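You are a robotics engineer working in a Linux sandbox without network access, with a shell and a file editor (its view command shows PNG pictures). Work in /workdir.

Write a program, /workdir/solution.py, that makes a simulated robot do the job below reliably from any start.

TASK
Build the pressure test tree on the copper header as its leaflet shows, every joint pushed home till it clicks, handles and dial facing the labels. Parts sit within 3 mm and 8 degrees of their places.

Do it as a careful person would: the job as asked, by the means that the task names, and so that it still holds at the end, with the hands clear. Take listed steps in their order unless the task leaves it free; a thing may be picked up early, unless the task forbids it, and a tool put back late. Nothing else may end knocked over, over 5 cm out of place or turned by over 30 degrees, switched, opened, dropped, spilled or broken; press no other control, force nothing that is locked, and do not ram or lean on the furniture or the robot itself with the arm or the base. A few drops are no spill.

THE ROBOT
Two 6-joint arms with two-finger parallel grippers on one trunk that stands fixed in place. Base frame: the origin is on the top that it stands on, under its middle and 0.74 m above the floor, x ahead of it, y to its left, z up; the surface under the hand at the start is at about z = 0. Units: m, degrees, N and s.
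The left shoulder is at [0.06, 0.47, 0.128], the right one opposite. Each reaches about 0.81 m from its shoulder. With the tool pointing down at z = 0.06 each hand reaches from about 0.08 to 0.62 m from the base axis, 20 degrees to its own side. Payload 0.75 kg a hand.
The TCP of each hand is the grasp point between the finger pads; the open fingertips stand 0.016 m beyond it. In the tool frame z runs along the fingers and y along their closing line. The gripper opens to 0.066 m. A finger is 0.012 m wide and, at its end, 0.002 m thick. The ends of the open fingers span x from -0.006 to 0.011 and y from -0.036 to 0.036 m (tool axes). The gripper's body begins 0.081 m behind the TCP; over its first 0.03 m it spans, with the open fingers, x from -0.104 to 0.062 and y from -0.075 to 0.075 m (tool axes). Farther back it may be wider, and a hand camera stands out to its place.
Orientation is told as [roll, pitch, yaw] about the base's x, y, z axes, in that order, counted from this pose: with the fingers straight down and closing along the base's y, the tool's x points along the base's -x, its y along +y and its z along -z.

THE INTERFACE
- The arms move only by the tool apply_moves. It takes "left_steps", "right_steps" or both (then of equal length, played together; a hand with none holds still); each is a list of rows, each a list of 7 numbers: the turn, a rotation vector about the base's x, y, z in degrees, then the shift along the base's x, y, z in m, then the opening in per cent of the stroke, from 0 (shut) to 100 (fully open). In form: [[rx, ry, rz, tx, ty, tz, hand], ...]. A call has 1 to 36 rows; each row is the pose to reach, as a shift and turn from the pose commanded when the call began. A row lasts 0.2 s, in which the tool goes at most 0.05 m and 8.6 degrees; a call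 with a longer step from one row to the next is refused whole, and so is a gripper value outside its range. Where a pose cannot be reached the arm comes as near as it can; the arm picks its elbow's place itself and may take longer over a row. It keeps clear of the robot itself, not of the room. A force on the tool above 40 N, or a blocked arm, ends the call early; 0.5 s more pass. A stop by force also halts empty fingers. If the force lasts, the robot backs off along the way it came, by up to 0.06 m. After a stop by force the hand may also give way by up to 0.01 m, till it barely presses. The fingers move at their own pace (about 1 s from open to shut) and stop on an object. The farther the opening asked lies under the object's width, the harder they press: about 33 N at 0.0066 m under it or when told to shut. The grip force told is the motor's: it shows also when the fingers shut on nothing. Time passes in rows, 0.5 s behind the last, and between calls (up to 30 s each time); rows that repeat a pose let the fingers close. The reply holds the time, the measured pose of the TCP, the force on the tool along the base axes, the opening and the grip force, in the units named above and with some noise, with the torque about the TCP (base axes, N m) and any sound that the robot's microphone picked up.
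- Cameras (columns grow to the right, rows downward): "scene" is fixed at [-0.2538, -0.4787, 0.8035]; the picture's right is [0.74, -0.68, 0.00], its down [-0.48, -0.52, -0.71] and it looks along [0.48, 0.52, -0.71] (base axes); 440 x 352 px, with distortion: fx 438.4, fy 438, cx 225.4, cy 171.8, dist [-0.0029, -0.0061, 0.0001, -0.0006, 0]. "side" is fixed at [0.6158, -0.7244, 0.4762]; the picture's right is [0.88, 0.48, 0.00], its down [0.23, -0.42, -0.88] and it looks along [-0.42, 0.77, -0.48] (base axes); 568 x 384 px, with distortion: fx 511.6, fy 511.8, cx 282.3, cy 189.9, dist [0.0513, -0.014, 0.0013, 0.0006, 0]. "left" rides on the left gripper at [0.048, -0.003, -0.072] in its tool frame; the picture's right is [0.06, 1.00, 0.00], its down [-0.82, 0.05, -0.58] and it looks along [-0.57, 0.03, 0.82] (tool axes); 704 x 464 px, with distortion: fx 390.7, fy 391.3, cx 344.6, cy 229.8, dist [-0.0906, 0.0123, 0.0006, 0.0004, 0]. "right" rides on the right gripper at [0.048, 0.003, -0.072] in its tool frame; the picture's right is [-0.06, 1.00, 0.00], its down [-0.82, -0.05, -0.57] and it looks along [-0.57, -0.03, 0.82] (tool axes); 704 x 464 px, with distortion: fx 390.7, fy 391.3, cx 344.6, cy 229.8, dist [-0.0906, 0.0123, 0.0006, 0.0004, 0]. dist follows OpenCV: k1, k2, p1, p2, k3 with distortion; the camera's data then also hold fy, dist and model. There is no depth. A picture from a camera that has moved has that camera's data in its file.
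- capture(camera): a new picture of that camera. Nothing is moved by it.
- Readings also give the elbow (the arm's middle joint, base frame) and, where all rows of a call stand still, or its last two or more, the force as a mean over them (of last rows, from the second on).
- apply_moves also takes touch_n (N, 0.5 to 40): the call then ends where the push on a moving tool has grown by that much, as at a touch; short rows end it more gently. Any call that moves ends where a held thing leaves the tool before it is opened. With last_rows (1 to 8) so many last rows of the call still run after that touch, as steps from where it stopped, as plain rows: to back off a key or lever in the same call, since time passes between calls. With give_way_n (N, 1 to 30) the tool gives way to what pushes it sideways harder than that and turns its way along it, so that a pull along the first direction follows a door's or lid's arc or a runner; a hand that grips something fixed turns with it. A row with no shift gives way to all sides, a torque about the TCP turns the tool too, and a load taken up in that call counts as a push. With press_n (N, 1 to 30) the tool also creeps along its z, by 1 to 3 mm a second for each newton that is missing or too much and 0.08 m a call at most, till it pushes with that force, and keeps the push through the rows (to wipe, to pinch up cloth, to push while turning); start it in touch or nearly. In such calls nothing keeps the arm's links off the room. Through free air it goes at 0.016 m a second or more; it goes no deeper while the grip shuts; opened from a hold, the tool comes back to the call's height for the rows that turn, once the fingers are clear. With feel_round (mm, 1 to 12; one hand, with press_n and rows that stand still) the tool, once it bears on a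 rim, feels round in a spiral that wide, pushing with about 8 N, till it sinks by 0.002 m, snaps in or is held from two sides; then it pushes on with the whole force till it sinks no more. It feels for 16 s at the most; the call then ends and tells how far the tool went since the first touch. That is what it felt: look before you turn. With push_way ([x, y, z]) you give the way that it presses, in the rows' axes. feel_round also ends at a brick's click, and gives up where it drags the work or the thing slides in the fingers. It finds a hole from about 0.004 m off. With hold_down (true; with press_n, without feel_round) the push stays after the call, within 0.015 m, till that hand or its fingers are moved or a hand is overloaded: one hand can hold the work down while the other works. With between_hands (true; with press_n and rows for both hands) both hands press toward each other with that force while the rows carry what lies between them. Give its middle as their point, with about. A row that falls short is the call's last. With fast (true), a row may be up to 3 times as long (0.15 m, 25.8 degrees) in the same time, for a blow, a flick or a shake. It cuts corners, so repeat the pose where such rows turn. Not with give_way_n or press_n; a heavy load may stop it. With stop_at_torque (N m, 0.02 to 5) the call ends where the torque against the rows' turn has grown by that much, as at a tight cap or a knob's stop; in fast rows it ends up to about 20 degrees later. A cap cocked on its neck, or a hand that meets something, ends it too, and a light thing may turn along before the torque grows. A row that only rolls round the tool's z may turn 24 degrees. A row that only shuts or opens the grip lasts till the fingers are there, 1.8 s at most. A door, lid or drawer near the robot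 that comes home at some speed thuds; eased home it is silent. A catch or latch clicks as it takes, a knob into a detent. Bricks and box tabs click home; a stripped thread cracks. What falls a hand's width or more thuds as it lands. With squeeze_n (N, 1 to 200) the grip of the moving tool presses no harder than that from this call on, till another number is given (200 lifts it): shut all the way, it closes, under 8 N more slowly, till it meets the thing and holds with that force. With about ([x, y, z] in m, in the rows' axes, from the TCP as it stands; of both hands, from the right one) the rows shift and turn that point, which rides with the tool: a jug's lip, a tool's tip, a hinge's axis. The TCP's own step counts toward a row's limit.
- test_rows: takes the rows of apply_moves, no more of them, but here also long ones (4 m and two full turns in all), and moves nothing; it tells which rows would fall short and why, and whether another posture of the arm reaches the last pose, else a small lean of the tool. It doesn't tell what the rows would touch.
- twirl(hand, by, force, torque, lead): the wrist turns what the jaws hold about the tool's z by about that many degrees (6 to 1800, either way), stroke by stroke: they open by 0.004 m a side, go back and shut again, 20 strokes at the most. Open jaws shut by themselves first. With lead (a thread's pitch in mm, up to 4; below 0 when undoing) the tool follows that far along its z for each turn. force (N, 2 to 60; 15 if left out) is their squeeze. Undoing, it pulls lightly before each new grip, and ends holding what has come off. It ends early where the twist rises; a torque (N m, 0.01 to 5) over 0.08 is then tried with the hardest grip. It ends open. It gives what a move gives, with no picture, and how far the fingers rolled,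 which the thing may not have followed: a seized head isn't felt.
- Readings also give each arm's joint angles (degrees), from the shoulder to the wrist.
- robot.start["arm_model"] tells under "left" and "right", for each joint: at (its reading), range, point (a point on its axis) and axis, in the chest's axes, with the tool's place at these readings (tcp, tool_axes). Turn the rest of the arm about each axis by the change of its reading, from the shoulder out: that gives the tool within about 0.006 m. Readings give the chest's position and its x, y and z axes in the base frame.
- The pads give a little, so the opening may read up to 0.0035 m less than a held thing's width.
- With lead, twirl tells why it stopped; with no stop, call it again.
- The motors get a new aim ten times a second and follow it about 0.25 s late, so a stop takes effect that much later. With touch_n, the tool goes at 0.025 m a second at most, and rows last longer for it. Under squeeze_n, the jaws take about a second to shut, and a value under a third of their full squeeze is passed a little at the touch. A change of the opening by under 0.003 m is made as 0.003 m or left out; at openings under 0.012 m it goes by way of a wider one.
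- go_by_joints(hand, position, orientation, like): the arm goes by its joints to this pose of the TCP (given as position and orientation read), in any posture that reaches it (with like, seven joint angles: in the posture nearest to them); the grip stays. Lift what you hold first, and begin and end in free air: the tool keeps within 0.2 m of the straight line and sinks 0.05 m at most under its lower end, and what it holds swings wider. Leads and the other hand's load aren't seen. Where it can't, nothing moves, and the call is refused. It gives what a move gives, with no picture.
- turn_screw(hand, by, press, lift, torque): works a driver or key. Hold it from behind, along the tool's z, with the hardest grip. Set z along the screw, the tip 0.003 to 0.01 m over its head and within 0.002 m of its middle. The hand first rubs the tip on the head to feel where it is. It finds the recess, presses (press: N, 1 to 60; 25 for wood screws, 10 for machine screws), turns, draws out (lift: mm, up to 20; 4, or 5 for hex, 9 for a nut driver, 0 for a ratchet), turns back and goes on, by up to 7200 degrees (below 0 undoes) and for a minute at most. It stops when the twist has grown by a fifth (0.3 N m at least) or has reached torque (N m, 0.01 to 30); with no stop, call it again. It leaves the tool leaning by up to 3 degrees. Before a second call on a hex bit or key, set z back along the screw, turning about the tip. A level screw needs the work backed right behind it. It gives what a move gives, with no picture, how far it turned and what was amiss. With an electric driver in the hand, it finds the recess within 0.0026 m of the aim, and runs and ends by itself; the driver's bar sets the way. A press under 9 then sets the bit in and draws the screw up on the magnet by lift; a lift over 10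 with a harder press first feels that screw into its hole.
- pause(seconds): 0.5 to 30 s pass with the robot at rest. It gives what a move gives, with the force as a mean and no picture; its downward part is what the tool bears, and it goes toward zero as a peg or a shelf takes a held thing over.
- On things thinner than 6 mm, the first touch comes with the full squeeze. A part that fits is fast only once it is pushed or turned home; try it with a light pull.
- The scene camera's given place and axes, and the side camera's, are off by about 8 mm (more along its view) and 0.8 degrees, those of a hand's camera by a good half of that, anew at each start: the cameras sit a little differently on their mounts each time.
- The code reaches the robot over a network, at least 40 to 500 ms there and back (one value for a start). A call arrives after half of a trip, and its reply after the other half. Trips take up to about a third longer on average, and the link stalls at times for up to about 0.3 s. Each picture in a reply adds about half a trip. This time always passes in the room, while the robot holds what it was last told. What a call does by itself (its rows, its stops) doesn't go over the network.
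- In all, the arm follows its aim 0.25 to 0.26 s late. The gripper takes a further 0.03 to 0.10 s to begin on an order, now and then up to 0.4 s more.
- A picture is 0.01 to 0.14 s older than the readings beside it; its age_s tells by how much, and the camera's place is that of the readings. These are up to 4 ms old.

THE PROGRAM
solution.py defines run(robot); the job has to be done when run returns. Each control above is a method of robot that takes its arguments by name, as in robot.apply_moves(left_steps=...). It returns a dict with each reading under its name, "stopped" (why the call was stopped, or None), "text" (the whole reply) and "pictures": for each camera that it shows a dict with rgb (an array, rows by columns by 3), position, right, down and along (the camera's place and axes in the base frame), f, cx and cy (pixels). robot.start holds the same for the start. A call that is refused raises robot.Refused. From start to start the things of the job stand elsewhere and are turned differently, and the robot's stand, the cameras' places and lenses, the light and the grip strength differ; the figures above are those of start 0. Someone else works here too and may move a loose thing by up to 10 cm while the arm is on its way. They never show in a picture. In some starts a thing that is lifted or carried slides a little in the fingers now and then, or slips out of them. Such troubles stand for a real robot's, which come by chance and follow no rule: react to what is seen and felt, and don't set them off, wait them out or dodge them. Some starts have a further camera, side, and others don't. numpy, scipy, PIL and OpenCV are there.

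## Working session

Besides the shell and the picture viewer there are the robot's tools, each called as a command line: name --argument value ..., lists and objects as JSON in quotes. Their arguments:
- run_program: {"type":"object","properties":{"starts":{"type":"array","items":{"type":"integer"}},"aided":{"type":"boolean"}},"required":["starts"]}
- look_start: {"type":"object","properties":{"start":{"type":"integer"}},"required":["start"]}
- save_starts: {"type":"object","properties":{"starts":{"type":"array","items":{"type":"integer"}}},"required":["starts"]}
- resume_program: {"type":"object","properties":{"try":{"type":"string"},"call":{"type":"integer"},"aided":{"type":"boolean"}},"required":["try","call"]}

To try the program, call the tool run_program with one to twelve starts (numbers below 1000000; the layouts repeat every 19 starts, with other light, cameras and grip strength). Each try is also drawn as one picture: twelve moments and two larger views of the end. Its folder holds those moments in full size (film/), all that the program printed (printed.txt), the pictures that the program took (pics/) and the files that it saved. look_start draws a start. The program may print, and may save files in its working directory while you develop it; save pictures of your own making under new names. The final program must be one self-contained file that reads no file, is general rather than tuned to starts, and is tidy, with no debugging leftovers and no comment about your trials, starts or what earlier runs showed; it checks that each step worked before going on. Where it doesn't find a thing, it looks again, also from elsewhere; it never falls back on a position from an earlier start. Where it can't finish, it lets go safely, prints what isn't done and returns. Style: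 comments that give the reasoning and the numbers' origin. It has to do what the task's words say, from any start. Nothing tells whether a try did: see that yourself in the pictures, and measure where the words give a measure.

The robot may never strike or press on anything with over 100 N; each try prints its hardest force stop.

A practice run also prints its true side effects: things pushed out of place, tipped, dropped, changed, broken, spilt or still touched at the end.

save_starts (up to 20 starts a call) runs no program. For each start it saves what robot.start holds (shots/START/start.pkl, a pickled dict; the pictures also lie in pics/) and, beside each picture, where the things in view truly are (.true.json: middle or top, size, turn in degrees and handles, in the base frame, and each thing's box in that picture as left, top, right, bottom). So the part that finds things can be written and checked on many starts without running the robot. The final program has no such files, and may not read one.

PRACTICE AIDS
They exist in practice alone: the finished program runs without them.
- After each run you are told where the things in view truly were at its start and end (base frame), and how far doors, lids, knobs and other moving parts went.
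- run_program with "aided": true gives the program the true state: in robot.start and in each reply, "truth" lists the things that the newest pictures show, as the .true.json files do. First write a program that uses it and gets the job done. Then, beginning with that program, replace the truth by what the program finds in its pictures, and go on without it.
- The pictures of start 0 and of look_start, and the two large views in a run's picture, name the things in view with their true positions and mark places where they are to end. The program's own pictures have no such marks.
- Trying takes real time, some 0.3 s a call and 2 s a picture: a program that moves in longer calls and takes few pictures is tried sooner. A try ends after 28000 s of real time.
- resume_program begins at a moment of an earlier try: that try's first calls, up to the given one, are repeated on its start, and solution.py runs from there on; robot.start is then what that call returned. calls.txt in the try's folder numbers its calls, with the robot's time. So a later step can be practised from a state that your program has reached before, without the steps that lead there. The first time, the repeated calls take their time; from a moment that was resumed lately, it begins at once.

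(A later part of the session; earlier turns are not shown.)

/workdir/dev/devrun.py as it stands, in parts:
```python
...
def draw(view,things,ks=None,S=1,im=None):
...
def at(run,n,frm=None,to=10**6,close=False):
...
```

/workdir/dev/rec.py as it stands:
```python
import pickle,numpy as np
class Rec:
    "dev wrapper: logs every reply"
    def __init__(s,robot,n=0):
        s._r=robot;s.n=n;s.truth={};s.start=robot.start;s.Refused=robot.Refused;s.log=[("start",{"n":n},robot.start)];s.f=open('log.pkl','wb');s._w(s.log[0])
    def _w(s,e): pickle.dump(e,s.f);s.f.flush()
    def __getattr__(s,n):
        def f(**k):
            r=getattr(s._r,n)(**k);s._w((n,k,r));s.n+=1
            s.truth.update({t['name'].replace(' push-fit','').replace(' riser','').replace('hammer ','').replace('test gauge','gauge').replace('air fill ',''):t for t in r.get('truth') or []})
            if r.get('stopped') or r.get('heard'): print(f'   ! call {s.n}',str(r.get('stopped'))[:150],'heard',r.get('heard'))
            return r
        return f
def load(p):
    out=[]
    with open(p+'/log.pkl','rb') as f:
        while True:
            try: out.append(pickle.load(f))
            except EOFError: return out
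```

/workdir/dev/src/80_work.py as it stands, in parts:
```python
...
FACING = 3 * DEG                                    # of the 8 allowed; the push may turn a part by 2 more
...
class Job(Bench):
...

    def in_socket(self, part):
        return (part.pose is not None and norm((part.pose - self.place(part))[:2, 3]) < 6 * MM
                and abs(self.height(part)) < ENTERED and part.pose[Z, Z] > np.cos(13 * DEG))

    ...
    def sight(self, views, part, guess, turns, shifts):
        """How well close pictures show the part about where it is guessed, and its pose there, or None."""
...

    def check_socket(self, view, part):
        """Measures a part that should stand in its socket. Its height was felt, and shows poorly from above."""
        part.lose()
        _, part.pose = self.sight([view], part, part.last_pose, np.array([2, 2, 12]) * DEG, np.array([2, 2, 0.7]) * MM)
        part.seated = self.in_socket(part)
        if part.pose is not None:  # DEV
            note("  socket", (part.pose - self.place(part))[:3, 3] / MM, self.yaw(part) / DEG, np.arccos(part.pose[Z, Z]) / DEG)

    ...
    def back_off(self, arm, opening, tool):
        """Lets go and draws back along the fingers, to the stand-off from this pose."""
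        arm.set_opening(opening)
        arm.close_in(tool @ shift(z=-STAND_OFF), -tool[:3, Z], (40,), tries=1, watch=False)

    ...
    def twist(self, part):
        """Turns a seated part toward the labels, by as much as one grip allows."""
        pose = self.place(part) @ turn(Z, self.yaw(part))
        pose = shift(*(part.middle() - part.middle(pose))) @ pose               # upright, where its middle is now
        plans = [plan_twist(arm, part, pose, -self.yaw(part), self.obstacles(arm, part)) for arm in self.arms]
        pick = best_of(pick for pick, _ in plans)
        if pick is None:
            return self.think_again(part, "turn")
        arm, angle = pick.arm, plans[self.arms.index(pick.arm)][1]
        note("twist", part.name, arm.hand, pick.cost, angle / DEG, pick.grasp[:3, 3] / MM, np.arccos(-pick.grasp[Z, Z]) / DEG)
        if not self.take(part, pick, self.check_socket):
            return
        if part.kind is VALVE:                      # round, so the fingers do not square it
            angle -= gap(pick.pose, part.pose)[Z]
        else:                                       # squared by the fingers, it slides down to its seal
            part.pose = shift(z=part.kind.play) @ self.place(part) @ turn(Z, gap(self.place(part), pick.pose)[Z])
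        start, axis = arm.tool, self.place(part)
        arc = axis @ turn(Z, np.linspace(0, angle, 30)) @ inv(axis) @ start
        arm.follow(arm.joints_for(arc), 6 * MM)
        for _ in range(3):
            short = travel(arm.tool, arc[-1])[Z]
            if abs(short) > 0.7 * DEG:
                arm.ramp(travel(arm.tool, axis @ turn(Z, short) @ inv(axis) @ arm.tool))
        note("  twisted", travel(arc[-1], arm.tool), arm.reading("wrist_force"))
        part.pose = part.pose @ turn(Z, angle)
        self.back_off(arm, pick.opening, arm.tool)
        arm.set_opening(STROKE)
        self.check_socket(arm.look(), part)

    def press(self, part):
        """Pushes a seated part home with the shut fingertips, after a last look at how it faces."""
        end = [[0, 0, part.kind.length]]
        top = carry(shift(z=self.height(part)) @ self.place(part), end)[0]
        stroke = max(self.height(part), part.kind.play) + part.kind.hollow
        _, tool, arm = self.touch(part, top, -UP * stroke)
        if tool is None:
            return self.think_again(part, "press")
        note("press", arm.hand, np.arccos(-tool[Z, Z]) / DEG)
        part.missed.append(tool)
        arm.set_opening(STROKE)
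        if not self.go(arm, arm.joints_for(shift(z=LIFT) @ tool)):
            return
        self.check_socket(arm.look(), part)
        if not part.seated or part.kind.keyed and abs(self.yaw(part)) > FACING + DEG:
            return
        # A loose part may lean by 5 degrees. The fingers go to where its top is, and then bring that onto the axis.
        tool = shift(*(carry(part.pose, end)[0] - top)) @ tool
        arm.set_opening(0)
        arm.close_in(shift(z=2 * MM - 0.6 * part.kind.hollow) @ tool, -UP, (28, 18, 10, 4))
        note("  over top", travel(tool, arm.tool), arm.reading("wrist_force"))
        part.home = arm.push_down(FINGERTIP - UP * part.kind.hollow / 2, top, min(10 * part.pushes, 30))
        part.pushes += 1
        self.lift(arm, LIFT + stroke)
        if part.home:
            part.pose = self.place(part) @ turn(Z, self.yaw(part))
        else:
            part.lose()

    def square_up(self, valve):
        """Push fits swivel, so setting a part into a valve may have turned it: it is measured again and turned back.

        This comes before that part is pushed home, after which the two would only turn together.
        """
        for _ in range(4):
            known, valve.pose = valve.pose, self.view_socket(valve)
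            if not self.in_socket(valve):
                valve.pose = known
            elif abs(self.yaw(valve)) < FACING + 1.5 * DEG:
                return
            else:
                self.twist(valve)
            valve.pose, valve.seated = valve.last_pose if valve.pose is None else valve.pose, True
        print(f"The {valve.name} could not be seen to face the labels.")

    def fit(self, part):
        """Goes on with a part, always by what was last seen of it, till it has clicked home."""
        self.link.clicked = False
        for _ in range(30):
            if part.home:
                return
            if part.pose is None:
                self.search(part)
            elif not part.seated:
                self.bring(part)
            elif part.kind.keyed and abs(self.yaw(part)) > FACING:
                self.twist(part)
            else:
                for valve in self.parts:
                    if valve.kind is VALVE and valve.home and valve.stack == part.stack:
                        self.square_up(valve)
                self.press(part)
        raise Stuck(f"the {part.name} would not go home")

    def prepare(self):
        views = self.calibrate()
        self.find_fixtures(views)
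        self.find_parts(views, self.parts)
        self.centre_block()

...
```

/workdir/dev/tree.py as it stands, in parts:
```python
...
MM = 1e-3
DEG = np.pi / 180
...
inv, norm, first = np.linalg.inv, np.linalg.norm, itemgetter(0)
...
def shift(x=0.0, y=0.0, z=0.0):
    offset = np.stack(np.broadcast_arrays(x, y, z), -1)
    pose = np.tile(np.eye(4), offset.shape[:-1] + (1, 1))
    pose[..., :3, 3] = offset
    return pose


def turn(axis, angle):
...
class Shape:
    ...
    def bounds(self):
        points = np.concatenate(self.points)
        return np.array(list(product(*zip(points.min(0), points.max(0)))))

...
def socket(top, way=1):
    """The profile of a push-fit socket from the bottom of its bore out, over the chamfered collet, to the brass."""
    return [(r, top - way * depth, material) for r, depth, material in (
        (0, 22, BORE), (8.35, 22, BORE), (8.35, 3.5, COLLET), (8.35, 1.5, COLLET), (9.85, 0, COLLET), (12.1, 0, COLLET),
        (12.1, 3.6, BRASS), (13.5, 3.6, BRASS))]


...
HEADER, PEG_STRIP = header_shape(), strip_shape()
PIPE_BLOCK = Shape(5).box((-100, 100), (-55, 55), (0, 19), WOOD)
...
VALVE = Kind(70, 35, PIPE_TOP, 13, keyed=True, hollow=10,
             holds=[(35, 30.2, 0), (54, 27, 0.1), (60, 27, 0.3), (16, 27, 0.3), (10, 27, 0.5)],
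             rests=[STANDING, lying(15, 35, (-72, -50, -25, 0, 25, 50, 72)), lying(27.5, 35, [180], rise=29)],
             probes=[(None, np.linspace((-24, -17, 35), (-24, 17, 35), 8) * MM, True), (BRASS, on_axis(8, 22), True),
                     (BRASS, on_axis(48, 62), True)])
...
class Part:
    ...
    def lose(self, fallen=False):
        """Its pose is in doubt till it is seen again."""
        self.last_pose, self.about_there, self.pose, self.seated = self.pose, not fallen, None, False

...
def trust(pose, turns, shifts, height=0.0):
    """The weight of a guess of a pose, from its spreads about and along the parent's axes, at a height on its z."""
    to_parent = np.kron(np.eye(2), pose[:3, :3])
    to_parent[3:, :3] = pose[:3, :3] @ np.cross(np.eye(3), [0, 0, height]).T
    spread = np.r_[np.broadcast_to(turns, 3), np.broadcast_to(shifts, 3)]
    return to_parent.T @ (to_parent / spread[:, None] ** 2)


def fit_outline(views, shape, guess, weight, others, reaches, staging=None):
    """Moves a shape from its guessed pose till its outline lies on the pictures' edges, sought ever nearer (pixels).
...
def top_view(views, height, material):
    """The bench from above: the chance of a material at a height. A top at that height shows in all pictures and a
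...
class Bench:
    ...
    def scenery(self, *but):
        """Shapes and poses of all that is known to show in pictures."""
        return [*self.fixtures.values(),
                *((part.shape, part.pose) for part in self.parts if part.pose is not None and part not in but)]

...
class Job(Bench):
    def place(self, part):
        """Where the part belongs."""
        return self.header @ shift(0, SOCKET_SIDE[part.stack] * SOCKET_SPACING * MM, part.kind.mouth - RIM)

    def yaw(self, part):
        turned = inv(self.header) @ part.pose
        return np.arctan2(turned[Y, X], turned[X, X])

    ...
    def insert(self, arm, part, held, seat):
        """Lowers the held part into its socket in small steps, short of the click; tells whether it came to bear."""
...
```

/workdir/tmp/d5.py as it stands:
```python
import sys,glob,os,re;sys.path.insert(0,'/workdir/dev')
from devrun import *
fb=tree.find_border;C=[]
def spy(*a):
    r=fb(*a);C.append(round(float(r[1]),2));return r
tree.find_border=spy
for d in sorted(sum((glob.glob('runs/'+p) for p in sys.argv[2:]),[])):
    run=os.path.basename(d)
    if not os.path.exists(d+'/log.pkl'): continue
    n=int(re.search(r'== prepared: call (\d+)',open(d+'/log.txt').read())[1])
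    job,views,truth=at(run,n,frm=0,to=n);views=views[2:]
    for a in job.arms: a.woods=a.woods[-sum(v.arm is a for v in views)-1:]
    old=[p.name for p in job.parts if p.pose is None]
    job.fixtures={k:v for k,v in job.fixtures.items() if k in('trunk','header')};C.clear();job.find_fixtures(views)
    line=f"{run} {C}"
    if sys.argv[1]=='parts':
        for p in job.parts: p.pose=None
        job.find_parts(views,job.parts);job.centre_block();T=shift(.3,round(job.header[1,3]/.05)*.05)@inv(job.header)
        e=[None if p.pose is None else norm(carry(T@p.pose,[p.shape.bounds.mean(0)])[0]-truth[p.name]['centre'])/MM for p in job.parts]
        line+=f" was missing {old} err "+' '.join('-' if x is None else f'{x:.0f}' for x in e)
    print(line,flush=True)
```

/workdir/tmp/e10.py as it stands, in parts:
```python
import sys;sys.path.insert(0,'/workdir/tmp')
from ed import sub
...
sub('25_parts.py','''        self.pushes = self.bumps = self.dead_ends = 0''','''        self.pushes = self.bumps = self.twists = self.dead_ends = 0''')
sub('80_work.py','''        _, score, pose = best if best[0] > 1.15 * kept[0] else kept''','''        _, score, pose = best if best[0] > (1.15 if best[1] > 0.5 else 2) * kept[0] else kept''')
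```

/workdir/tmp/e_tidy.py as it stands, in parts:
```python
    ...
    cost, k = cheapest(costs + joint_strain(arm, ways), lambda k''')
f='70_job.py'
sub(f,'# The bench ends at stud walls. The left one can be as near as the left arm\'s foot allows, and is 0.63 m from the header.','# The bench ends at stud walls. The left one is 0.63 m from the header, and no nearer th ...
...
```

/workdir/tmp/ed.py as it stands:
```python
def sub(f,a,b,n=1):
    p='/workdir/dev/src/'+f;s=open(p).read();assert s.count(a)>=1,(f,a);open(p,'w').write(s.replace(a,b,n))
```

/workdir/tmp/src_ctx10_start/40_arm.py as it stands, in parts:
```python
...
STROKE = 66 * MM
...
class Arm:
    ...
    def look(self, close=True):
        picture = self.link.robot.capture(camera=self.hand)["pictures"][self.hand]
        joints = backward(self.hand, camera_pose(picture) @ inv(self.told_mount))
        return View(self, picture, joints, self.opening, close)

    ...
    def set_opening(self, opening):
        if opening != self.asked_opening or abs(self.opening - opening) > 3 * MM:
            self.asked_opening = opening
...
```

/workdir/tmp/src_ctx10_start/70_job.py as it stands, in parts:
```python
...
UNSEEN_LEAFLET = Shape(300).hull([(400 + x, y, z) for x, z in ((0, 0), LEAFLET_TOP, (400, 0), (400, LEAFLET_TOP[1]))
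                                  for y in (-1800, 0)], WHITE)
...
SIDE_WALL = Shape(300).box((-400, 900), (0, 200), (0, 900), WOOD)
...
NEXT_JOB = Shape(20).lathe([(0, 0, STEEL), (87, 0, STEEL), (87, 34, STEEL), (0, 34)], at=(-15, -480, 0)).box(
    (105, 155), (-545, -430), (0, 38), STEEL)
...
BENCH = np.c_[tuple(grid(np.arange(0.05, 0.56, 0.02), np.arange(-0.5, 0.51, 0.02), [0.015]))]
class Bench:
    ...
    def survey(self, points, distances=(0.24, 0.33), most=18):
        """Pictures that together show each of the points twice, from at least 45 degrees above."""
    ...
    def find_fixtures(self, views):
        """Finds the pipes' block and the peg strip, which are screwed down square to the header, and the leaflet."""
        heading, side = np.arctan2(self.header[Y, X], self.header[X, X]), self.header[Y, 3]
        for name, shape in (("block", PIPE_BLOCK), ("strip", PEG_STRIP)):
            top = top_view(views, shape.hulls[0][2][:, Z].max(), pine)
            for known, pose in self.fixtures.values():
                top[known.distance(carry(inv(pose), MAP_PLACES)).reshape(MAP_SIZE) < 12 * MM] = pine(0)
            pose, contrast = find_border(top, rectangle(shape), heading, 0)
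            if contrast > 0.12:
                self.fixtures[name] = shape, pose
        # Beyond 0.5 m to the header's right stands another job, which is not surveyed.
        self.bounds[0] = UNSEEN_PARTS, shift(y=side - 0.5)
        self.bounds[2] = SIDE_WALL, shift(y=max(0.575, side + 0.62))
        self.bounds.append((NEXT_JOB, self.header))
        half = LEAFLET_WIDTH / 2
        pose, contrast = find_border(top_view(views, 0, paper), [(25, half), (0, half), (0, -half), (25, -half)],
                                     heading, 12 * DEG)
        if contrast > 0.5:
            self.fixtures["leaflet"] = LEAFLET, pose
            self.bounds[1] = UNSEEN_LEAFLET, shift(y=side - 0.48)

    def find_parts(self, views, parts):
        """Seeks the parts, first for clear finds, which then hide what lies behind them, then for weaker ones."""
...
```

```bash
cd /workdir; export OMP_NUM_THREADS=1 OPENBLAS_NUM_THREADS=1; cat > tmp/g1.py <<'EOF'
import sys,glob,os,re;sys.path.insert(0,'/workdir/dev')
from devrun import *
run='034_start42'
job,views,truth=at(run,739,to=1130,close=True)
g=job.parts[7]
base=shift(z=g.kind.play)@job.place(g)
print(len(views))
ims=[]
for v in views[:15]+views[-6:]:
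    out=[]
    for pr in (12,4,2):
        pose,known,found,length=fit_outline([v],g.shape,base,trust(base,np.array([2,2,pr])*DEG,np.array([2,2,.7])*MM,g.kind.middle),job.scenery(g),(10,8,6,4,3,3))
        g.pose=pose;out.append(round(job.yaw(g)/DEG,1))
    W=trust(base,np.array([2,2,1000])*DEG,np.array([2,2,.7])*MM,g.kind.middle)
    print(v.call,out,round(found,2),length,'sd yaw',(np.sqrt(inv(known+W)[2,2])/DEG).round(1))
    if len(ims)<6: ims.append(draw(v,[(g.shape,base)]+job.scenery(g),[0]))
cv2.imwrite('tmp/m.png',np.vstack([np.hstack(ims[:2]),np.hstack(ims[2:4])]))
EOF
python tmp/g1.py
```

```text
65
741 [np.float64(-5.4), np.float64(-2.8), np.float64(-0.7)] 0.94 92 sd yaw 2.4
745 [np.float64(0.5), np.float64(0.4), np.float64(0.2)] 0.3 153 sd yaw 2.4
757 [np.float64(-3.3), np.float64(-1.7), np.float64(-0.6)] 0.96 85 sd yaw 2.8
759 [np.float64(-3.3), np.float64(-1.6), np.float64(-0.7)] 0.94 92 sd yaw 2.6
763 [np.float64(-0.6), np.float64(-0.5), np.float64(-0.3)] 0.85 100 sd yaw 1.9
776 [np.float64(-4.0), np.float64(-1.6), np.float64(-0.4)] 0.93 76 sd yaw 3.3
778 [np.float64(-1.6), np.float64(-0.9), np.float64(-0.5)] 0.95 101 sd yaw 2.5
782 [np.float64(-4.9), np.float64(-2.7), np.float64(-1.0)] 0.67 109 sd yaw 2.7
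795 [np.float64(-5.0), np.float64(-2.2), np.float64(-0.8)] 0.96 85 sd yaw 2.8
797 [np.float64(-5.8), np.float64(-2.4), np.float64(-0.9)] 0.94 91 sd yaw 2.7
801 [np.float64(-4.6), np.float64(-1.5), np.float64(-0.7)] 0.78 163 sd yaw 1.0
814 [np.float64(-4.3), np.float64(-2.1), np.float64(-0.7)] 0.97 89 sd yaw 2.7
816 [np.float64(-3.9), np.float64(-1.9), np.float64(-0.8)] 0.94 97 sd yaw 2.7
820 [np.float64(-7.4), np.float64(4.1), np.float64(-1.3)] 0.62 102 sd yaw 3.3
832 [np.float64(-5.9), np.float64(-2.5), np.float64(-0.8)] 0.96 82 sd yaw 2.9
1103 [np.float64(-7.4), np.float64(-2.9), np.float64(-1.0)] 0.92 96 sd yaw 2.8
1105 [np.float64(-8.0), np.float64(-3.9), np.float64(-0.9)] 0.91 145 sd yaw 2.6
1109 [np.float64(-6.2), np.float64(4.3), np.float64(0.1)] 0.23 152 sd yaw 3.1
1121 [np.float64(-6.4), np.float64(-2.4), np.float64(-0.8)] 0.86 92 sd yaw 2.8
1123 [np.float64(-8.0), np.float64(-2.4), np.float64(-0.9)] 0.82 132 sd yaw 3.1
1127 [np.float64(-6.1), np.float64(-2.0), np.float64(-0.6)] 0.84 191 sd yaw 0.5
```

```bash
cd /workdir; export OMP_NUM_THREADS=1 OPENBLAS_NUM_THREADS=1; cat > tmp/e11.py <<'EOF'
import sys;sys.path.insert(0,'/workdir/tmp')
from ed import sub
sub('80_work.py','''    def in_socket(self, part):
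''','''    def faces(self, part, slack=0):
        """Whether it faces the labels. One picture can be degrees off, so each vain correction widens the limit."""
        return not part.kind.keyed or abs(self.yaw(part)) < FACING + slack + np.clip(part.twists - 1, 0, 3) * DEG

    def in_socket(self, part):
''')
sub('80_work.py','''    def check_socket(self, view, part):
        """Measures a part that should stand in its socket. Its height was felt, and shows poorly from above."""
        part.lose()
        _, part.pose = self.sight([view], part, part.last_pose, np.array([2, 2, 12]) * DEG, np.array([2, 2, 0.7]) * MM)
''','''    def check_socket(self, view, part, swivel=12 * DEG):
        """Measures a part that should stand in its socket. Its height was felt, and shows poorly from above."""
        part.lose()
        _, part.pose = self.sight([view], part, part.last_pose, [2 * DEG, 2 * DEG, swivel], np.array([2, 2, 0.7]) * MM)
''')
sub('80_work.py','''        part.pose = part.pose @ turn(Z, angle)
        self.back_off(arm, pick.opening, arm.tool)
        arm.set_opening(STROKE)
        self.check_socket(arm.look(), part)
''','''        part.pose = part.pose @ turn(Z, angle)
        part.twists += abs(angle) < 10 * DEG
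        self.back_off(arm, pick.opening, arm.tool)
        arm.set_opening(STROKE)
        self.check_socket(arm.look(), part, (12 if part.kind is VALVE else 2.5) * DEG)
''')
sub('80_work.py','''        if not part.seated or part.kind.keyed and abs(self.yaw(part)) > FACING + DEG:''','''        if not part.seated or not self.faces(part, DEG):''')
sub('80_work.py','''            elif part.kind.keyed and abs(self.yaw(part)) > FACING:''','''            elif not self.faces(part):''')
sub('80_work.py','''            elif abs(self.yaw(valve)) < FACING + 1.5 * DEG:''','''            elif self.faces(valve, 1.5 * DEG):''')
sub('80_work.py','''        self.find_fixtures(views)
        self.find_parts(views, self.parts)
''','''        if not self.find_fixtures(views):
            views += self.survey(BENCH)
            self.find_fixtures(views)
        self.find_parts(views, self.parts)
''')
sub('70_job.py','''        """Finds the pipes' block and the peg strip, which are screwed down square to the header, and the leaflet."""
        heading, side = np.arctan2(self.header[Y, X], self.header[X, X]), self.header[Y, 3]
        for name, shape in (("block", PIPE_BLOCK), ("strip", PEG_STRIP)):
            top = top_view(views, shape.hulls[0][2][:, Z].max(), pine)
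''','''        """Finds the pipes' block and the peg strip, which are screwed down square to the header, and the leaflet.
        Tells whether all three are known."""
        heading, side = np.arctan2(self.header[Y, X], self.header[X, X]), self.header[Y, 3]
        for name, shape in (("block", PIPE_BLOCK), ("strip", PEG_STRIP)):
            self.fixtures.pop(name, None)
            top = top_view(views, shape.hulls[0][2][:, Z].max(), pine)
''')
sub('70_job.py','''        self.bounds[2] = SIDE_WALL, shift(y=max(0.575, side + 0.62))
        self.bounds.append((NEXT_JOB, self.header))
''','''        self.bounds[2] = SIDE_WALL, shift(y=max(0.575, side + 0.62))
        self.bounds[4:] = [(NEXT_JOB, self.header)]
''')
sub('70_job.py','''            self.bounds[1] = UNSEEN_LEAFLET, shift(y=side - 0.48)
''','''            self.bounds[1] = UNSEEN_LEAFLET, shift(y=side - 0.48)
        return {"block", "strip", "leaflet"} <= set(self.fixtures)
''')
EOF
python tmp/e11.py; sh dev/build.sh; cat dev/src/40_arm.py
```

```text
# ------------------------------------------------------------------------------------------------------------- arms

STROKE = 66 * MM
EMPTY = 5 * MM                                      # the thinnest hold on any part is 9.7 mm wide
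FINGERTIP = np.array([4, 0, 16]) * MM               # the middle of the shut fingers' end, in the tool's axes
STIFFNESS = np.array([45, 240, 180, 40, 55, 12])    # N m / rad of the joints, from the force read against deflection


class Stuck(Exception):
    """The job cannot go on."""


class Link:
    """The robot, its latest readings, and whether the joint at hand has been heard to click."""

    def __init__(self, robot):
        self.robot, self.readings, self.clicked = robot, robot.start, False

    def call(self, control, **arguments):
        """Tells why the call was stopped or refused, if it was."""
        try:
            self.readings = getattr(self.robot, control)(**arguments)
        except self.robot.Refused as reason:
            return f"refused: {reason}"
        self.clicked |= any(sound in str(self.readings.get("heard")) for sound in ("snap", "click"))
        return self.readings["stopped"]


def camera_pose(picture):
    pose = shift(*picture["position"])
    pose[:3, :3] = Rotation.from_matrix(np.transpose([picture[a] for a in ("right", "down", "along")])).as_matrix()
    return pose


class Arm:
    """Joints are always told as they read. Tool poses are true ones: the calibrated offsets lie between the two."""

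    def __init__(self, link, hand):
        self.link, self.hand = link, hand
        picture = link.readings["pictures"][hand]
        self.lens = Lens(picture)
        self.told_mount = self.seen_mount = self.mount = inv(self.read_pose) @ camera_pose(picture)
        self.offsets = np.zeros(6)
        self.asked_opening = self.opening
        self.blind = None
        self.woods = []                             # the bench's tone in each of its pictures

    def reading(self, name):
        return np.array(self.link.readings[f"{self.hand}_{name}"], dtype=float)

    @property
    def read_pose(self):
        pose = shift(*self.reading("position"))
        pose[:3, :3] = Rotation.from_euler("xyz", self.reading("orientation") * DEG).as_matrix()
        return pose @ FINGERS_DOWN

    @property
    def joints(self):
        return backward(self.hand, self.read_pose)

    @property
    def tool(self):
        return self.tool_at(self.joints)

    @property
    def opening(self):
        return float(self.reading("opening"))

    @property
    def holding(self):
        return self.asked_opening == 0 and self.opening > EMPTY

    @property
    def load(self):
        """The upward force on the tool."""
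        return self.reading("wrist_force")[Z]

    def tool_at(self, joints):
        return forward(self.hand, joints + self.offsets)[0]

    def joints_for(self, tool):
        return backward(self.hand, tool) - self.offsets

    def look(self, close=True):
        picture = self.link.robot.capture(camera=self.hand)["pictures"][self.hand]
        joints = backward(self.hand, camera_pose(picture) @ inv(self.told_mount))
        return View(self, picture, joints, self.opening, close)

    def mind_fingers(self, view):
        """Notes which pixels the open fingers hide, with a border."""
        self.blind = cv2.dilate(view.hidden([]).astype("u1"), np.ones((15, 15), "u1")) > 0

    def in_sight(self, seen):
        """Whether points in the camera's axes are well inside its picture and not behind the open fingers."""
        pixels = self.lens.project(seen)
        index = np.clip(pixels, 0, self.lens.size - 1).astype(int) // 2
        return (seen[..., Z] > 0.04) & self.lens.shows(pixels, 20) & ~self.blind[index[..., 1], index[..., 0]]

    def play(self, steps, **options):
        """Plays turns and shifts as rows; tells why the call was stopped, if it was."""
        percent = float(np.clip(100 * self.asked_opening / STROKE, 0, 100))
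        rows = [[*map(float, np.r_[step[:3] / DEG, step[3:]]), percent] for step in steps]
        stopped = self.link.call("apply_moves", **{f"{self.hand}_steps": rows}, **options)
        if stopped and "left the tool" in stopped:  # the opening shows the loss only once the fingers have shut
            self.link.call("pause", seconds=1)
        elif "out of reach" in self.link.readings["text"]:      # this ends a call too, but is not told as a stop
            return "out of reach"
        return stopped

    def ramp(self, step, **options):
        """One straight step, in rows of 15 mm and 5 degrees at most, and a row in which the arm catches up."""
        n = min(2 + int(max(norm(step[:3]) / (5 * DEG), norm(step[3:]) / (15 * MM))), 35)
        return self.play(np.outer(np.r_[1:n + 1, n] / n, step), **options)

    def set_opening(self, opening):
        if opening != self.asked_opening or abs(self.opening - opening) > 3 * MM:
            self.asked_opening = opening
            self.play(np.zeros((1, 6)))

    def way_to(self, tool):
        """Steps are counted from the pose read, not the one commanded: the arm's sag then drops out."""
        return travel(self.read_pose, forward(self.hand, self.joints_for(tool))[0])

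    def follow(self, path, pace):
        """Runs along closely spaced joints, in rows of at most pace (m) and 6 degrees; tells whether it arrived."""
        poses = forward(self.hand, path)[0]
        steps = travel(poses[:-1], poses[1:])
        rows = np.r_[0, np.cumsum(np.max([norm(steps[:, :3], axis=1) / (6 * DEG), norm(steps[:, 3:], axis=1) / pace,
                                          abs(np.diff(path, axis=0)).max(1) / (9 * DEG)], 0))]
        marks = np.linspace(0, rows[-1], int(rows[-1]) + 2)
        poses = forward(self.hand, np.stack([np.interp(marks, rows, joint) for joint in path.T], 1))[0]
        for k in range(0, len(poses) - 1, 36):
            stretch = poses[k + 1:k + 37]
            stopped = self.play(travel(poses[k], stretch))
            astray = travel(stretch[-1], self.read_pose)
            if stopped or norm(astray[:3]) > 6 * DEG or norm(astray[3:]) > 35 * MM:     # more than any change of sag
                return False
        return True

    def close_in(self, tool, way, stations, tries=5, watch=True):
        """Comes to a pose along a direction, by stops at these distances before it (mm), correcting at each.

        The shoulder has 1.3 degrees of friction play, so the tool is never sent back the way it came. Each move also
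        scatters by about 1 mm, so only part of a small sideways error is taken out at a time.
        """
        for distance in [*stations, *[0] * tries]:
            step = self.way_to(shift(*(-distance * MM * way)) @ tool)
            ahead = step[3:] @ way
            step[3:] -= ahead * way
            if distance == 0 and ahead < 1.2 * MM:
                return None
            if norm(step[3:]) < 3 * MM:
                step *= 0.7
            step[3:] += max(ahead, 0) * way
            stopped = self.ramp(step)
            if stopped:
                return stopped
            if watch and self.reading("wrist_force") @ way < -12:
                return "touch"
        return None

    def step_for(self, force, point):
        """The step of the command that lets the soft joints bear this force at a point without the tool moving."""
        joints = self.joints
        slopes = travel(forward(self.hand, joints)[0], forward(self.hand, joints + 1e-6 * np.eye(6))[0]) / 1e-6
        return -(slopes @ np.r_[np.cross(point - self.tool[:3, 3], force), force] / STIFFNESS) @ slopes

    def push_down(self, spot, axis, extra):
        """Pushes down with a spot of the tool, 3 N harder at each step, and tells whether something clicked.

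        Pushed by a plain downward command, the soft arm also pushes sideways, and a joint then binds and takes twice
        the force. So each step is reckoned through the joints' stiffness, and steers the spot onto the joint's axis.
        Calls end at a reading of 40 N, friction included; from just under that, a last step adds the extra force.
        """
        total = np.zeros(6)
        log = []  # DEV
        for _ in range(40):
            force, point = self.reading("wrist_force"), carry(self.tool, [spot])[0]
            last = force[Z] > 35
            step = self.step_for(np.r_[-0.35 * force[:2], 3 + last * extra], point)
            step[3:5] += np.clip(0.4 * (axis - point)[:2], -1.5 * MM, 1.5 * MM)
            stopped = self.play(np.outer([1, 1, 1] if last else [0.5, 1, 1], step))
            total = 0 * total if stopped else total + step      # after a stop the command is at the pose reached
            log.append([*self.reading("wrist_force").round(), *((carry(self.tool, [spot])[0] - axis) / MM).round(1)])  # DEV
            if stopped or last or self.link.clicked:
                break
        note("pushed", self.link.clicked, " ".join("(%.0f %.0f %.0f|%.1f %.1f %.1f)" % tuple(row) for row in log[::-1][::2][:6][::-1]))
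        self.ramp(-total)
        return self.link.clicked


# ------------------------------------------------------------------------------------------------------- clearances

def box_points(xs, ys, zs, step):
    return np.c_[tuple(grid(*(np.linspace(*span, 2 + int(np.ptp(span) / step)) for span in (xs, ys, zs))))] * MM


# The gripper's body in the tool's axes, from pictures that the other hand took: rails, motor, the two cameras with
# their struts. Wrist and arm are balls.
BODY = np.concatenate([box_points((-22, 22), (-75, 75), (-104, -68), 23),
                       box_points((-38, 30), (-22, 22), (-135, -84), 35),
                       box_points((-106, -58), (-21, 21), (-137, -92), 27),
                       box_points((40, 62), (-11, 11), (-94, -72), 23),
                       np.array([[-115, -21, -124], [-115, 21, -124]]) * MM])
WRIST_RADIUS = 38 * MM
SHOULDER_ROOM = 168 * MM                            # the robot brings the middle of a hand no nearer to its shoulder


def finger_points(opening):
    z = np.array([16, 11, 5, -2, -10, -20, -32, -45, -60])[:, None, None, None]
    depth = 16 - z
    x = -0.9 - 0.365 * depth + np.array([0, 0.5, 1])[:, None, None] * (9.9 + 0.563 * depth + 7 * (z < -40))
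    y = opening / MM / 2 + np.concatenate([0.1 * depth, np.minimum(1.9 + 0.43 * depth, 29)], -2)
    return np.stack(np.broadcast_arrays(x, y * np.array([-1, 1]), z), -1).reshape(-1, 3) * MM


# Columns of a table of clearances, with the least that will do for a hand at work and what is ample. Fingers may
# nudge a loose part. The body keeps above all that may lie flat on the bench unseen.
TIPS_BENCH, TIPS_FIXED, TIPS_LOOSE, BODY_BENCH, BODY_THINGS, LOAD, SLACK = range(7)
LEAST = np.array([2 * MM, 1 * MM, -4 * MM, 38 * MM, 9 * MM, 6 * MM, 3 * DEG])
AMPLE = np.array([5 * MM, 7 * MM, 5 * MM, 55 * MM, 30 * MM, 20 * MM, 16 * DEG])


def slack(joints):
    return np.minimum(joints - JOINT_RANGE[0], JOINT_RANGE[1] - joints).min(-1)


def clearances(arm, joints, opening, things, load=None):
    """For each row of joints, how far fingers, body and load (points in the tool's axes) keep from the things.

    things: shape, pose, whether it is loose, and a margin to keep from it.
    """
    tool, elbow = forward(arm.hand, joints + arm.offsets)
    wrist = tool[:, :3, 3] - HAND * tool[:, :3, Z]
    forearm = [wrist + share * (elbow - wrist) for share in (0, 0.15, 0.3, 0.5, 0.75, 1)]
    groups = [(carry(tool, finger_points(opening)), 0, TIPS_FIXED, TIPS_BENCH),
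              (carry(tool, BODY), 0, BODY_THINGS, BODY_BENCH),
              (np.stack([wrist + 40 * MM * tool[:, :3, Z], *forearm], 1), WRIST_RADIUS, BODY_THINGS, BODY_BENCH)]
    if load is not None:
        groups.append((carry(tool, load), 0, LOAD, LOAD))
    table = np.ones((len(joints), len(LEAST)))
    table[:, SLACK] = slack(joints)
    table[:, BODY_THINGS] = norm((tool[:, :3, 3] + wrist) / 2 - SHOULDER[arm.hand][:3, 3], axis=1) - SHOULDER_ROOM
    for points, radius, column, bench in groups:
        table[:, bench] = np.minimum(table[:, bench], points[..., Z].min(1) - radius)
        low, high = points.min(1) - radius, points.max(1) + radius
        for shape, pose, loose, margin in things:
            bounds, reach = carry(pose, shape.bounds), margin + 35 * MM     # from farther off, a thing has no say
            near = np.flatnonzero(((low < bounds.max(0) + reach) & (high > bounds.min(0) - reach)).all(1))
            if len(near):
                local = (points[near].reshape(-1, 3) - pose[:3, 3]) @ pose[:3, :3]
                distance = shape.distance(local).reshape(len(near), -1).min(1) - radius - margin
                into = TIPS_LOOSE if loose and column == TIPS_FIXED else column
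                table[near, into] = np.minimum(table[near, into], distance)
    return table


def strain(table):
    """0 where all clearances are ample, 1 more for each that is at its least, and infinite beyond that."""
    want = np.maximum(AMPLE - table, 0) / (AMPLE - LEAST)
    return np.where((want > 1).any(-1), np.inf, (want ** 2).sum(-1))


def find_path(arm, goal, things, load, random):
    """Closely spaced joint values from where the arm is to the goal, or None.

    The way leads over three stops, at which the shoulder may have lifted the arm and the wrist may turn early or late.
    It should widen its clearance from that of its two ends to 30 mm. Where none does, the best is bent by chance
    till it does, or at least keeps what the ends have.
    """
    def judge(stops):
        stops = [start, *np.clip(stops, *JOINT_RANGE), goal]
        path = np.concatenate([np.linspace(a, b, 2 + int(abs(b - a).max() / (1.5 * DEG)))
                               for a, b in zip(stops, stops[1:])])
        table = clearances(arm, path, arm.opening, things, load)
        table[:, BODY_BENCH] -= 25 * MM
        spare_reach = (UPPER_ARM + FOREARM) * (1 - np.cos((path[:, 2] - CRANK) / 2))
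        room = np.minimum(table[:, :SLACK].min(1), spare_reach)
        gone = np.r_[0, np.cumsum(norm(np.diff(arm.tool_at(path)[:, :3, 3], axis=0), axis=1))]
        wanted = np.minimum(np.minimum(room[0] + 0.2 * gone, room[-1] + 0.2 * (gone[-1] - gone)), 30 * MM) - 3 * MM
        lack = np.maximum(wanted - room, 0)
        return lack.max() and lack.max() + lack.mean() + 0.005 * gone[-1], stops[1:-1], path, room

    start, lift, best = arm.joints, np.eye(6)[1] * DEG, (np.inf,)
    middles = [(start + goal) / 2, np.r_[start[:3], goal[3:]], np.r_[goal[:3], start[3:]]]
    ways = [[start - a * lift, middle - (a + b) / 2 * lift, goal - b * lift]
            for middle in middles for a, b in sorted(product((0, 7, 15, 28), repeat=2), key=sum)]
    for k in range(450):
        bend = random.normal(0, 12 * DEG, (3, 6)) * (random.random((3, 6)) < 0.25)
        best = min(best, judge(ways[k] if k < len(ways) else best[1] + bend), key=first)
        lack, _, path, room = best
        if not lack or k > 150 and room.min() > min(room[0], room[-1], 18 * MM) - 4 * MM:
            return path
    return None
```

```bash
cd /workdir; cat dev/src/65_plan.py; cat dev/src/50_calibrate.py
```

```text
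# --------------------------------------------------------------------------------------------------------- planning

STAND_OFF = 60 * MM                                 # a hand comes and goes this far along its fingers
LIFT = 45 * MM                                      # a part is lifted this far, which also clears its socket by 25 mm
SIGHT_LINE = np.array([-0.5, 0, 0.866])             # from the camera to the pads, in the tool's axes
GRIP_SPOT = 3 * MM                                  # the middle of the pads lies at this x in the tool


def settled(part, pose):
    """A measured pose, put right for planning: a part lies on the bench, not in it, where no finger could reach it.

    And a gauge that seems to lie nearly flat does so: its bright bezel blends with the bench, which feigns a lean.
    """
    up, middle = pose[:3, X] * np.sign(pose[Z, X]), part.middle(pose)
    if part.kind is GAUGE and up[Z] > np.cos(12 * DEG) and middle[Z] < 16 * MM:
        pose = nudge(shift(*middle[:2], 11 * MM), np.r_[np.cross(up, UP), 0, 0, 0]) @ shift(*-middle) @ pose
    return shift(z=max(-carry(pose, part.shape.skin)[:, Z].min(), 0)) @ pose


def grasps(part, pose, leans):
    """Tool poses in the part's frame, with width, opening and dislike. At no lean the tool points down the axis."""
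    found, down = [], np.arctan2(-pose[Z, Y], -pose[Z, X])
    for height, width, dislike, *headings in part.kind.holds:
        headings = headings[0] if headings else down + around(15)
        heading, lean, flip, depth, spare = grid(headings, np.multiply(leans, DEG), (0, 1),
                                                 np.array([5, 9, 13]) * MM, np.array([8, 15]) * MM)
        tool = shift(z=height * MM) @ pointing(heading, lean, flip) @ shift(-GRIP_SPOT, 0, depth - FINGERTIP[Z])
        # Shallow grips may squeeze a round part out, and tight openings may land on it. Held along its axis, a part
        # touches only the very tips and can rock between them. Seen end on, it hides how it leans.
        dislike = (dislike + 0.6 * ((13 * MM - depth) / (8 * MM)) ** 2 + 0.9 * (spare < 10 * MM)
                   + 0.3 * np.cos(lean) ** 2 + 0.6 * (tool[:, Z, :3] @ SIGHT_LINE) ** 4)
        found.append((tool, np.full(len(tool), width * MM), np.minimum(width * MM + spare, STROKE), dislike))
    return [np.concatenate(column) for column in zip(*found)]


def fits_fingers(part, tools, widths, openings):
    """Whether the fingers can come, and shut though 2 mm astray, without meeting a handle, shoulder or the like."""
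    skin, fits = carry(inv(tools), part.shape.skin), np.ones(len(tools), bool)
    astray = np.array([[2, 0, -2], [-2, 0, -2]]) * MM
    coming = np.outer([0, 12, 24, 36], UP) * MM
    for values, shifts, least in ((widths, astray, -1.4 * MM), (openings, coming, 2.5 * MM)):
        for value in np.unique(values):
            points = skin[values == value][:, None] + shifts[:, None]
            distance = finger_shape(round(value / MM, 1)).distance(points.reshape(-1, 3))
            fits[values == value] &= distance.reshape(len(points), -1).min(1) > least
    return fits & (skin[..., Z].min(1) > BODY[:, Z].max() + 8 * MM)


def with_ways(tools, back=STAND_OFF, lift=LIFT):
    """Each tool pose, followed by those on the way back along the fingers and on the way up."""
    return np.stack([tools, tools @ shift(z=-back / 4), tools @ shift(z=-back), shift(z=lift) @ tools], 1)


def joint_strain(arm, tools):
    """The strain that the joints' ranges alone put on each row of tool poses; a wrist must not flip within a row."""
    joints = arm.joints_for(tools)
    table = np.tile(AMPLE, (len(tools), 1))
    table[:, SLACK] = np.where(abs(np.diff(joints, axis=1)).max((1, 2)) < 45 * DEG, slack(joints).min(1), 0)
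    return strain(table)


def room_strain(arm, tools, openings, things):
    """The strain that the bench and the things add to that."""
    joints, openings = arm.joints_for(tools), np.broadcast_to(openings, len(tools))
    table = np.zeros((len(tools), len(LEAST)))
    for opening in np.unique(openings):
        rows = clearances(arm, joints[openings == opening].reshape(-1, 6), opening, things)
        table[openings == opening] = rows.reshape(-1, tools.shape[1], len(LEAST)).min(1)
    table[:, SLACK] = AMPLE[SLACK]
    return strain(table)


def seat_strain(arm, tools, widths, openings, things):
    """The same at a socket, which the fingers must also clear while they are shut on the part."""
    return np.maximum(room_strain(arm, tools[:, :1], widths, things), room_strain(arm, tools, openings, things))


def cheapest(costs, more, most=3000):
    """The least total, and its index, of known costs and further ones that are slow to reckon."""
    order = np.argsort(costs)[:min(most, np.isfinite(costs).sum())]
    best = np.inf, None
    for batch in np.array_split(order, len(order) // 100 + 1):
        if not len(batch) or costs[batch[0]] > best[0] - 0.05:
            break
        totals = costs[batch] + more(batch)
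        if totals.min() < best[0]:
            best = totals.min(), batch[totals.argmin()]
    return best


def shun(part, tools):
    """An added cost for tool poses like those that have failed, so that something else gets tried."""
    steps = [travel(tool, tools) / np.repeat([30 * DEG, 15 * MM], 3) for tool in part.missed]
    return sum(1.5 * np.exp(-(step ** 2).sum(1)) for step in steps)


def seat_choices(part, place):
    """Poses of a part in its socket, and their dislike: a keyed part that is set in askew must be turned later."""
    yaws = around(15)
    return shift(z=part.kind.play) @ place @ turn(Z, yaws), part.kind.keyed * (yaws != 0) * (1.2 + abs(yaws) / np.pi)


class Pick:
    def __init__(self, arm, cost, pose, grasp, width, opening):
        self.arm, self.cost, self.pose, self.grasp, self.width, self.opening = arm, cost, pose, grasp, width, opening


def possible_picks(arm, part, pose, leans, things):
    """The grasps with which the arm can take the part where it is, with width, opening and cost."""
    tools, widths, openings, costs = grasps(part, pose, leans)
    from_above = -(pose @ tools)[:, Z, Z] > (-0.1 if abs(pose[Z, Z]) > 0.7 else 0.4)    # level will do if it stands
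    costs = costs + shun(part, pose @ tools) + np.where(from_above, 0, np.inf)
    for test in (lambda i: joint_strain(arm, with_ways(pose @ tools[i])),
                 lambda i: np.where(carry(pose @ tools[i], [FINGERTIP])[:, 0, Z] > LEAST[TIPS_BENCH], 0, np.inf),
                 lambda i: room_strain(arm, with_ways(pose @ tools[i])[:, :2], openings[i], things),
                 lambda i: np.where(fits_fingers(part, tools[i], widths[i], openings[i]), 0, np.inf)):
        left = np.flatnonzero(np.isfinite(costs))
        for batch in np.array_split(left, len(left) // 400 + 1) if len(left) else ():
            costs[batch] += test(batch)
    left = np.argsort(costs)[:min(np.isfinite(costs).sum(), 600)]
    return tools[left], widths[left], openings[left], costs[left]


def plan_pick(arm, part, pose, place, things):
    """The best pick from which the part can go straight into its place, and the best of any; each may be None."""
    direct, any_pick = [], []
    for told in [pose, pose @ part.kind.end_for_end] if part.either_end and pose[Z, Z] < 0.9 else [pose]:
        tools, widths, openings, costs = possible_picks(arm, part, told, range(0, 181, 15), things)
        if not len(costs):
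            continue
        best = (costs + 2 * (1 + (told @ tools)[:, Z, Z])).argmin()     # upright tools can lay it down most freely
        any_pick.append(Pick(arm, costs[best], told, tools[best], widths[best], openings[best]))
        seats, dislikes = seat_choices(part, place)
        i, j = grid(np.arange(len(tools)), np.arange(len(seats)))
        ways = with_ways(seats[j] @ tools[i])
        cost, k = cheapest(costs[i] + dislikes[j] + joint_strain(arm, ways),
                           lambda k: seat_strain(arm, ways[k], widths[i[k]], openings[i[k]], things))
        if k is not None:
            direct.append(Pick(arm, cost, told, tools[i[k]], widths[i[k]], openings[i[k]]))
    return best_of(direct), best_of(any_pick)


def best_of(picks):
    return min(filter(None, picks), key=lambda pick: pick.cost, default=None)


def plan_seat(arm, part, held, opening, place, things):
    """The best pose in its socket for a part that lies so in the hand, or None."""
    seats, dislikes = seat_choices(part, place)
    ways = with_ways(seats @ inv(held))
    swing = abs(arm.joints_for(ways[:, -1]) - arm.joints).max(1)
    _, k = cheapest(dislikes + 0.15 * swing + joint_strain(arm, ways),
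                    lambda k: seat_strain(arm, ways[k], arm.opening, opening, things))
    return None if k is None else seats[k]


def plan_twist(arm, part, pose, angle, things):
    """The best pick for turning a seated part by the angle or a share of it, and the angle that it allows."""
    leans = (0, 10, 20, 30, 45, 60) + (75, 90) * part.home          # by then, another part may stand on it
    tools, widths, openings, costs = possible_picks(arm, part, pose, leans, things)
    if not len(costs):
        return None, 0
    angles = np.array([angle * share for share in (1, 0.75, 0.5, 0.3)] + [(angle - 2 * np.pi * np.sign(angle)) * share
                                                                          for share in (1, 0.7, 0.5)])
    angles = angles[(abs(angles) < 200 * DEG) & (abs(wrap(angle - angles)) < abs(angle))]
    i, j = grid(np.arange(len(tools)), np.arange(len(angles)))
    arc = pose @ turn(Z, np.outer(angles[j], np.linspace(0, 1, 9))) @ tools[i, None]
    ways = np.concatenate([arc, arc[:, -1:] @ shift(z=-STAND_OFF)], 1)
    rest = abs(wrap(angle - angles))
    cost, k = cheapest(costs[i] + (2 * (rest > DEG) + rest + 0.1 * abs(angles))[j] + joint_strain(arm, ways),
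                       lambda k: room_strain(arm, ways[k], openings[i[k]], things))
    if k is None:
        return None, 0
    return Pick(arm, cost, pose, tools[i[k]], widths[i[k]], openings[i[k]]), angles[j[k]]


def plan_touch(arm, part, point, stroke, things):
    """The cost of the best pose from which the shut fingertips, set on a point, can make a stroke; and that pose."""
    heading, lean, roll = grid(around(30), np.array([0, 8, 16, 24, 32, 45]) * DEG, around(30))
    tools = shift(*point) @ pointing(heading, lean) @ turn(Z, roll) @ shift(*-FINGERTIP)
    ways = with_ways(tools)
    ways[:, 1] = shift(*stroke) @ tools
    costs = (lean / (25 * DEG)) ** 2 + 0.1 * abs(arm.joints_for(tools)[:, 5]) + shun(part, tools)
    cost, k = cheapest(costs + joint_strain(arm, ways), lambda k: room_strain(arm, ways[k], 0, things))
    return cost, None if k is None else tools[k]


def rest_choices(arm, part, held, opening, things, random):
    """Poses on free spots of the bench in which the arm can let the part go: a mixed lot, the easier ones first."""
    spots = BENCH[(BENCH[:, X] > 0.1) & (BENCH[:, X] < 0.47)][::3]
    room = np.min([shape.distance(carry(inv(pose), spots * [1, 1, 0] + [0, 0, 10 * MM])) - margin
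                   for shape, pose, _, margin in things], 0)
    spots = spots[room > 62 * MM]
    rests = np.array([rest for rests in part.kind.rests if rests is not STANDING for rest in rests])
    if not part.kind.keyed:
        rests = rests @ turn(Z, around(20))
    rests = rests[np.argsort((rests @ inv(held))[:, Z, Z])[:1]]
    tips = carry(rests @ inv(held), finger_points(opening))[..., Z].min()
    spot, yaw = grid(np.arange(len(spots)), around(30))
    poses = shift(*spots[spot, :2].T, max(2 * MM, 3 * MM - tips)) @ turn(Z, yaw) @ rests
    ways = with_ways(poses @ inv(held))
    costs = joint_strain(arm, ways) + 3 * norm(spots[spot] - arm.tool[:3, 3], axis=1) + random.random(len(ways))
    order = np.argsort(costs)[:min(np.isfinite(costs).sum(), 600)]
    if not len(order):
        return poses[order]
    costs = costs[order] + room_strain(arm, ways[order], opening, things)
    return poses[order[np.argsort(costs)[:np.isfinite(costs).sum()]]]


# ------------------------------------------------------------------------------------------------------ calibration

def fit_in_camera(view, shape, guess, turns, shifts, reaches):
    """Fits a pose in the camera's own axes, behind the fingers; this does not lean on the arm's readings."""
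    fingers = (view.fingers, inv(view.arm.mount))
    return fit_outline([view], shape, guess, trust(guess, turns, shifts), (), reaches,
                       lambda pose: [(shape, pose), fingers])


def measure_mount(arm, views):
    """Finds the camera's true place on the hand from the fingers' outlines; tells whether both fingers were found.

    It may be off by 20 mm, which is more than one fit bridges, so fits begin at several places.
    """
    fingers, best = views[0].fingers, (0, None)
    for ahead, aside in product((0, -10, 10, -20, 20), (0, -8, 8)):
        guess = shift(aside * MM, 0, ahead * MM) @ inv(arm.told_mount)
        pose, _, found, _ = fit_outline(views, fingers, guess, trust(guess, 0.3 * DEG, 5 * MM), (),
                                        (40, 30, 20, 12, 8, 5, 3, 3), lambda pose: [(fingers, pose)])
        best = max(best, (found, pose), key=first)
        if found > 0.6:
            break
    if best[0] > 0.5:
        arm.seen_mount = arm.mount = inv(best[1])
        arm.mind_fingers(views[0])
    return best[0] > 0.5


def patches(view, material):
    mask = cv2.morphologyEx((view.material_maps()[material] > 127).astype("u1"), cv2.MORPH_CLOSE, np.ones((5, 5), "u1"))
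    _, _, stats, middles = cv2.connectedComponentsWithStats(mask)
    return 2 * middles[1:][stats[1:, cv2.CC_STAT_AREA] >= 25]


def sight_header(view, expected=None):
    """Measures the header in a picture, starting from its expected pose or from a red and a blue label."""
    guesses, to_camera = [], inv(view.camera)
    if expected is not None:
        guesses.append((to_camera @ expected, 2 * DEG, 8 * MM, (10, 8, 5, 3, 3)))
    elif len(patches(view, RED)) and len(patches(view, BLUE)):
        labels = (view.on_level(patches(view, colour), LABEL_MIDDLE[1] * MM) for colour in (RED, BLUE))
        for red, blue in product(*labels):
            if abs(norm(red - blue) - SOCKET_SPACING * MM) < 20 * MM:
                pose = (shift(*(red + blue)[:2] / 2) @ turn(Z, np.arctan2(*(red - blue)[1::-1]) - np.pi / 2)
                        @ shift(-LABEL_MIDDLE[0] * MM, -SOCKET_SPACING / 2 * MM))
                guesses.append((to_camera @ pose, 3.5 * DEG, 15 * MM, (16, 12, 10, 8, 5, 3, 3)))
    view.header, most = None, 200                   # outline points that must be found
    for guess in guesses:
        pose, known, found, length = fit_in_camera(view, HEADER, *guess)
        if found > 0.5 and found * length > most:
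            view.header, most = (pose, known), found * length


def calibrate(arms, views):
    """Finds each arm's joint offsets and camera mount, and the one level header that all pictures show.

    Constant offsets explain the pose error to 0.3 mm. Gives the header's pose and the views that agree with it.
    """
    views = [view for view in views if view.header]
    seen = np.array([view.header[0] for view in views])
    floor = np.diag([0.06 * DEG] * 3 + [0.2 * MM] * 3) ** 2
    whiten = np.array([np.linalg.cholesky(inv(inv(view.header[1] + np.eye(6)) + floor)).T for view in views])
    joints = np.array([view.joints for view in views])
    own = [np.array([view.arm is arm for view in views]) for arm in arms]

    def misses(x):
        cameras, beliefs = np.zeros_like(seen), []
        for arm, mine, (offsets, twist) in zip(arms, own, x[3:].reshape(-1, 2, 6)):
            arm.offsets, arm.mount = offsets, nudge(arm.seen_mount, twist)
            cameras[mine] = arm.tool_at(joints[mine]) @ arm.mount
            beliefs += [offsets / (2.5 * DEG),
                        gap(inv(arm.seen_mount), inv(arm.mount)) / np.repeat([0.25 * DEG, 0.5 * MM], 3)]
        header = shift(*x[:2]) @ turn(Z, x[2])
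        return np.r_[(whiten @ gap(seen, inv(cameras) @ header)[..., None]).ravel(), np.concatenate(beliefs)]

    rough = np.array([view.camera for view in views]) @ seen
    x = np.r_[np.median(rough[:, :2, 3], 0), np.angle((rough[:, X, X] + 1j * rough[:, Y, X]).sum()),
              np.concatenate([np.r_[arm.offsets, np.zeros(6)] for arm in arms])]
    x = least_squares(misses, x, x_scale=0.01, loss="soft_l1", max_nfev=40).x
    agree = norm(misses(x)[:6 * len(views)].reshape(-1, 6), axis=1) < 10
    return shift(*x[:2]) @ turn(Z, x[2]), [view for view, good in zip(views, agree) if good]
```

```bash
cd /workdir; export OMP_NUM_THREADS=1 OPENBLAS_NUM_THREADS=1; time python tmp/d5.py parts '034_start3*' '034_start4*' 2>&1 | tail -15; awk 'length>120' dev/tree.py | grep -v "note(\|# DEV"
```

```text
034_start36 [0.34, 0.26, 0.75] was missing [] err 1 1 1 2 1 1 2 2 1
034_start37 [0.39, 0.36, 0.9] was missing [] err 1 1 1 1 1 1 2 1 1
034_start38 [0.29, 0.37, 0.86] was missing [] err 2 1 0 1 1 1 1 1 1
034_start39 [0.32, 0.32, 0.76] was missing [] err 1 2 1 1 2 2 1 1 1
034_start40 [0.39, 0.34, 0.88] was missing [] err 1 1 0 4 0 0 1 0 1
034_start41 [0.24, 0.3, 0.88] was missing ['red valve', 'white valve', 'gauge'] err 1 1 1 2 1 3 1 2 2
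034_start42 [0.46, 0.39, 0.86] was missing [] err 1 1 1 2 0 1 1 1 1
034_start43 [0.31, 0.29, 0.84] was missing [] err 1 1 2 1 1 1 2 1 0
034_start44 [0.38, 0.34, 0.74] was missing [] err 1 1 2 1 2 2 2 3 1
034_start45 [0.27, 0.3, 0.86] was missing [] err 2 1 1 1 1 1 3 2 1
034_start46 [0.36, 0.35, 0.87] was missing [] err 1 2 0 1 2 1 2 1 2
034_start47 [0.32, 0.33, 0.86] was missing [] err 2 1 1 1 1 1 1 0 1
real	6m20.002s
user	6m15.062s
sys	0m1.493s
```

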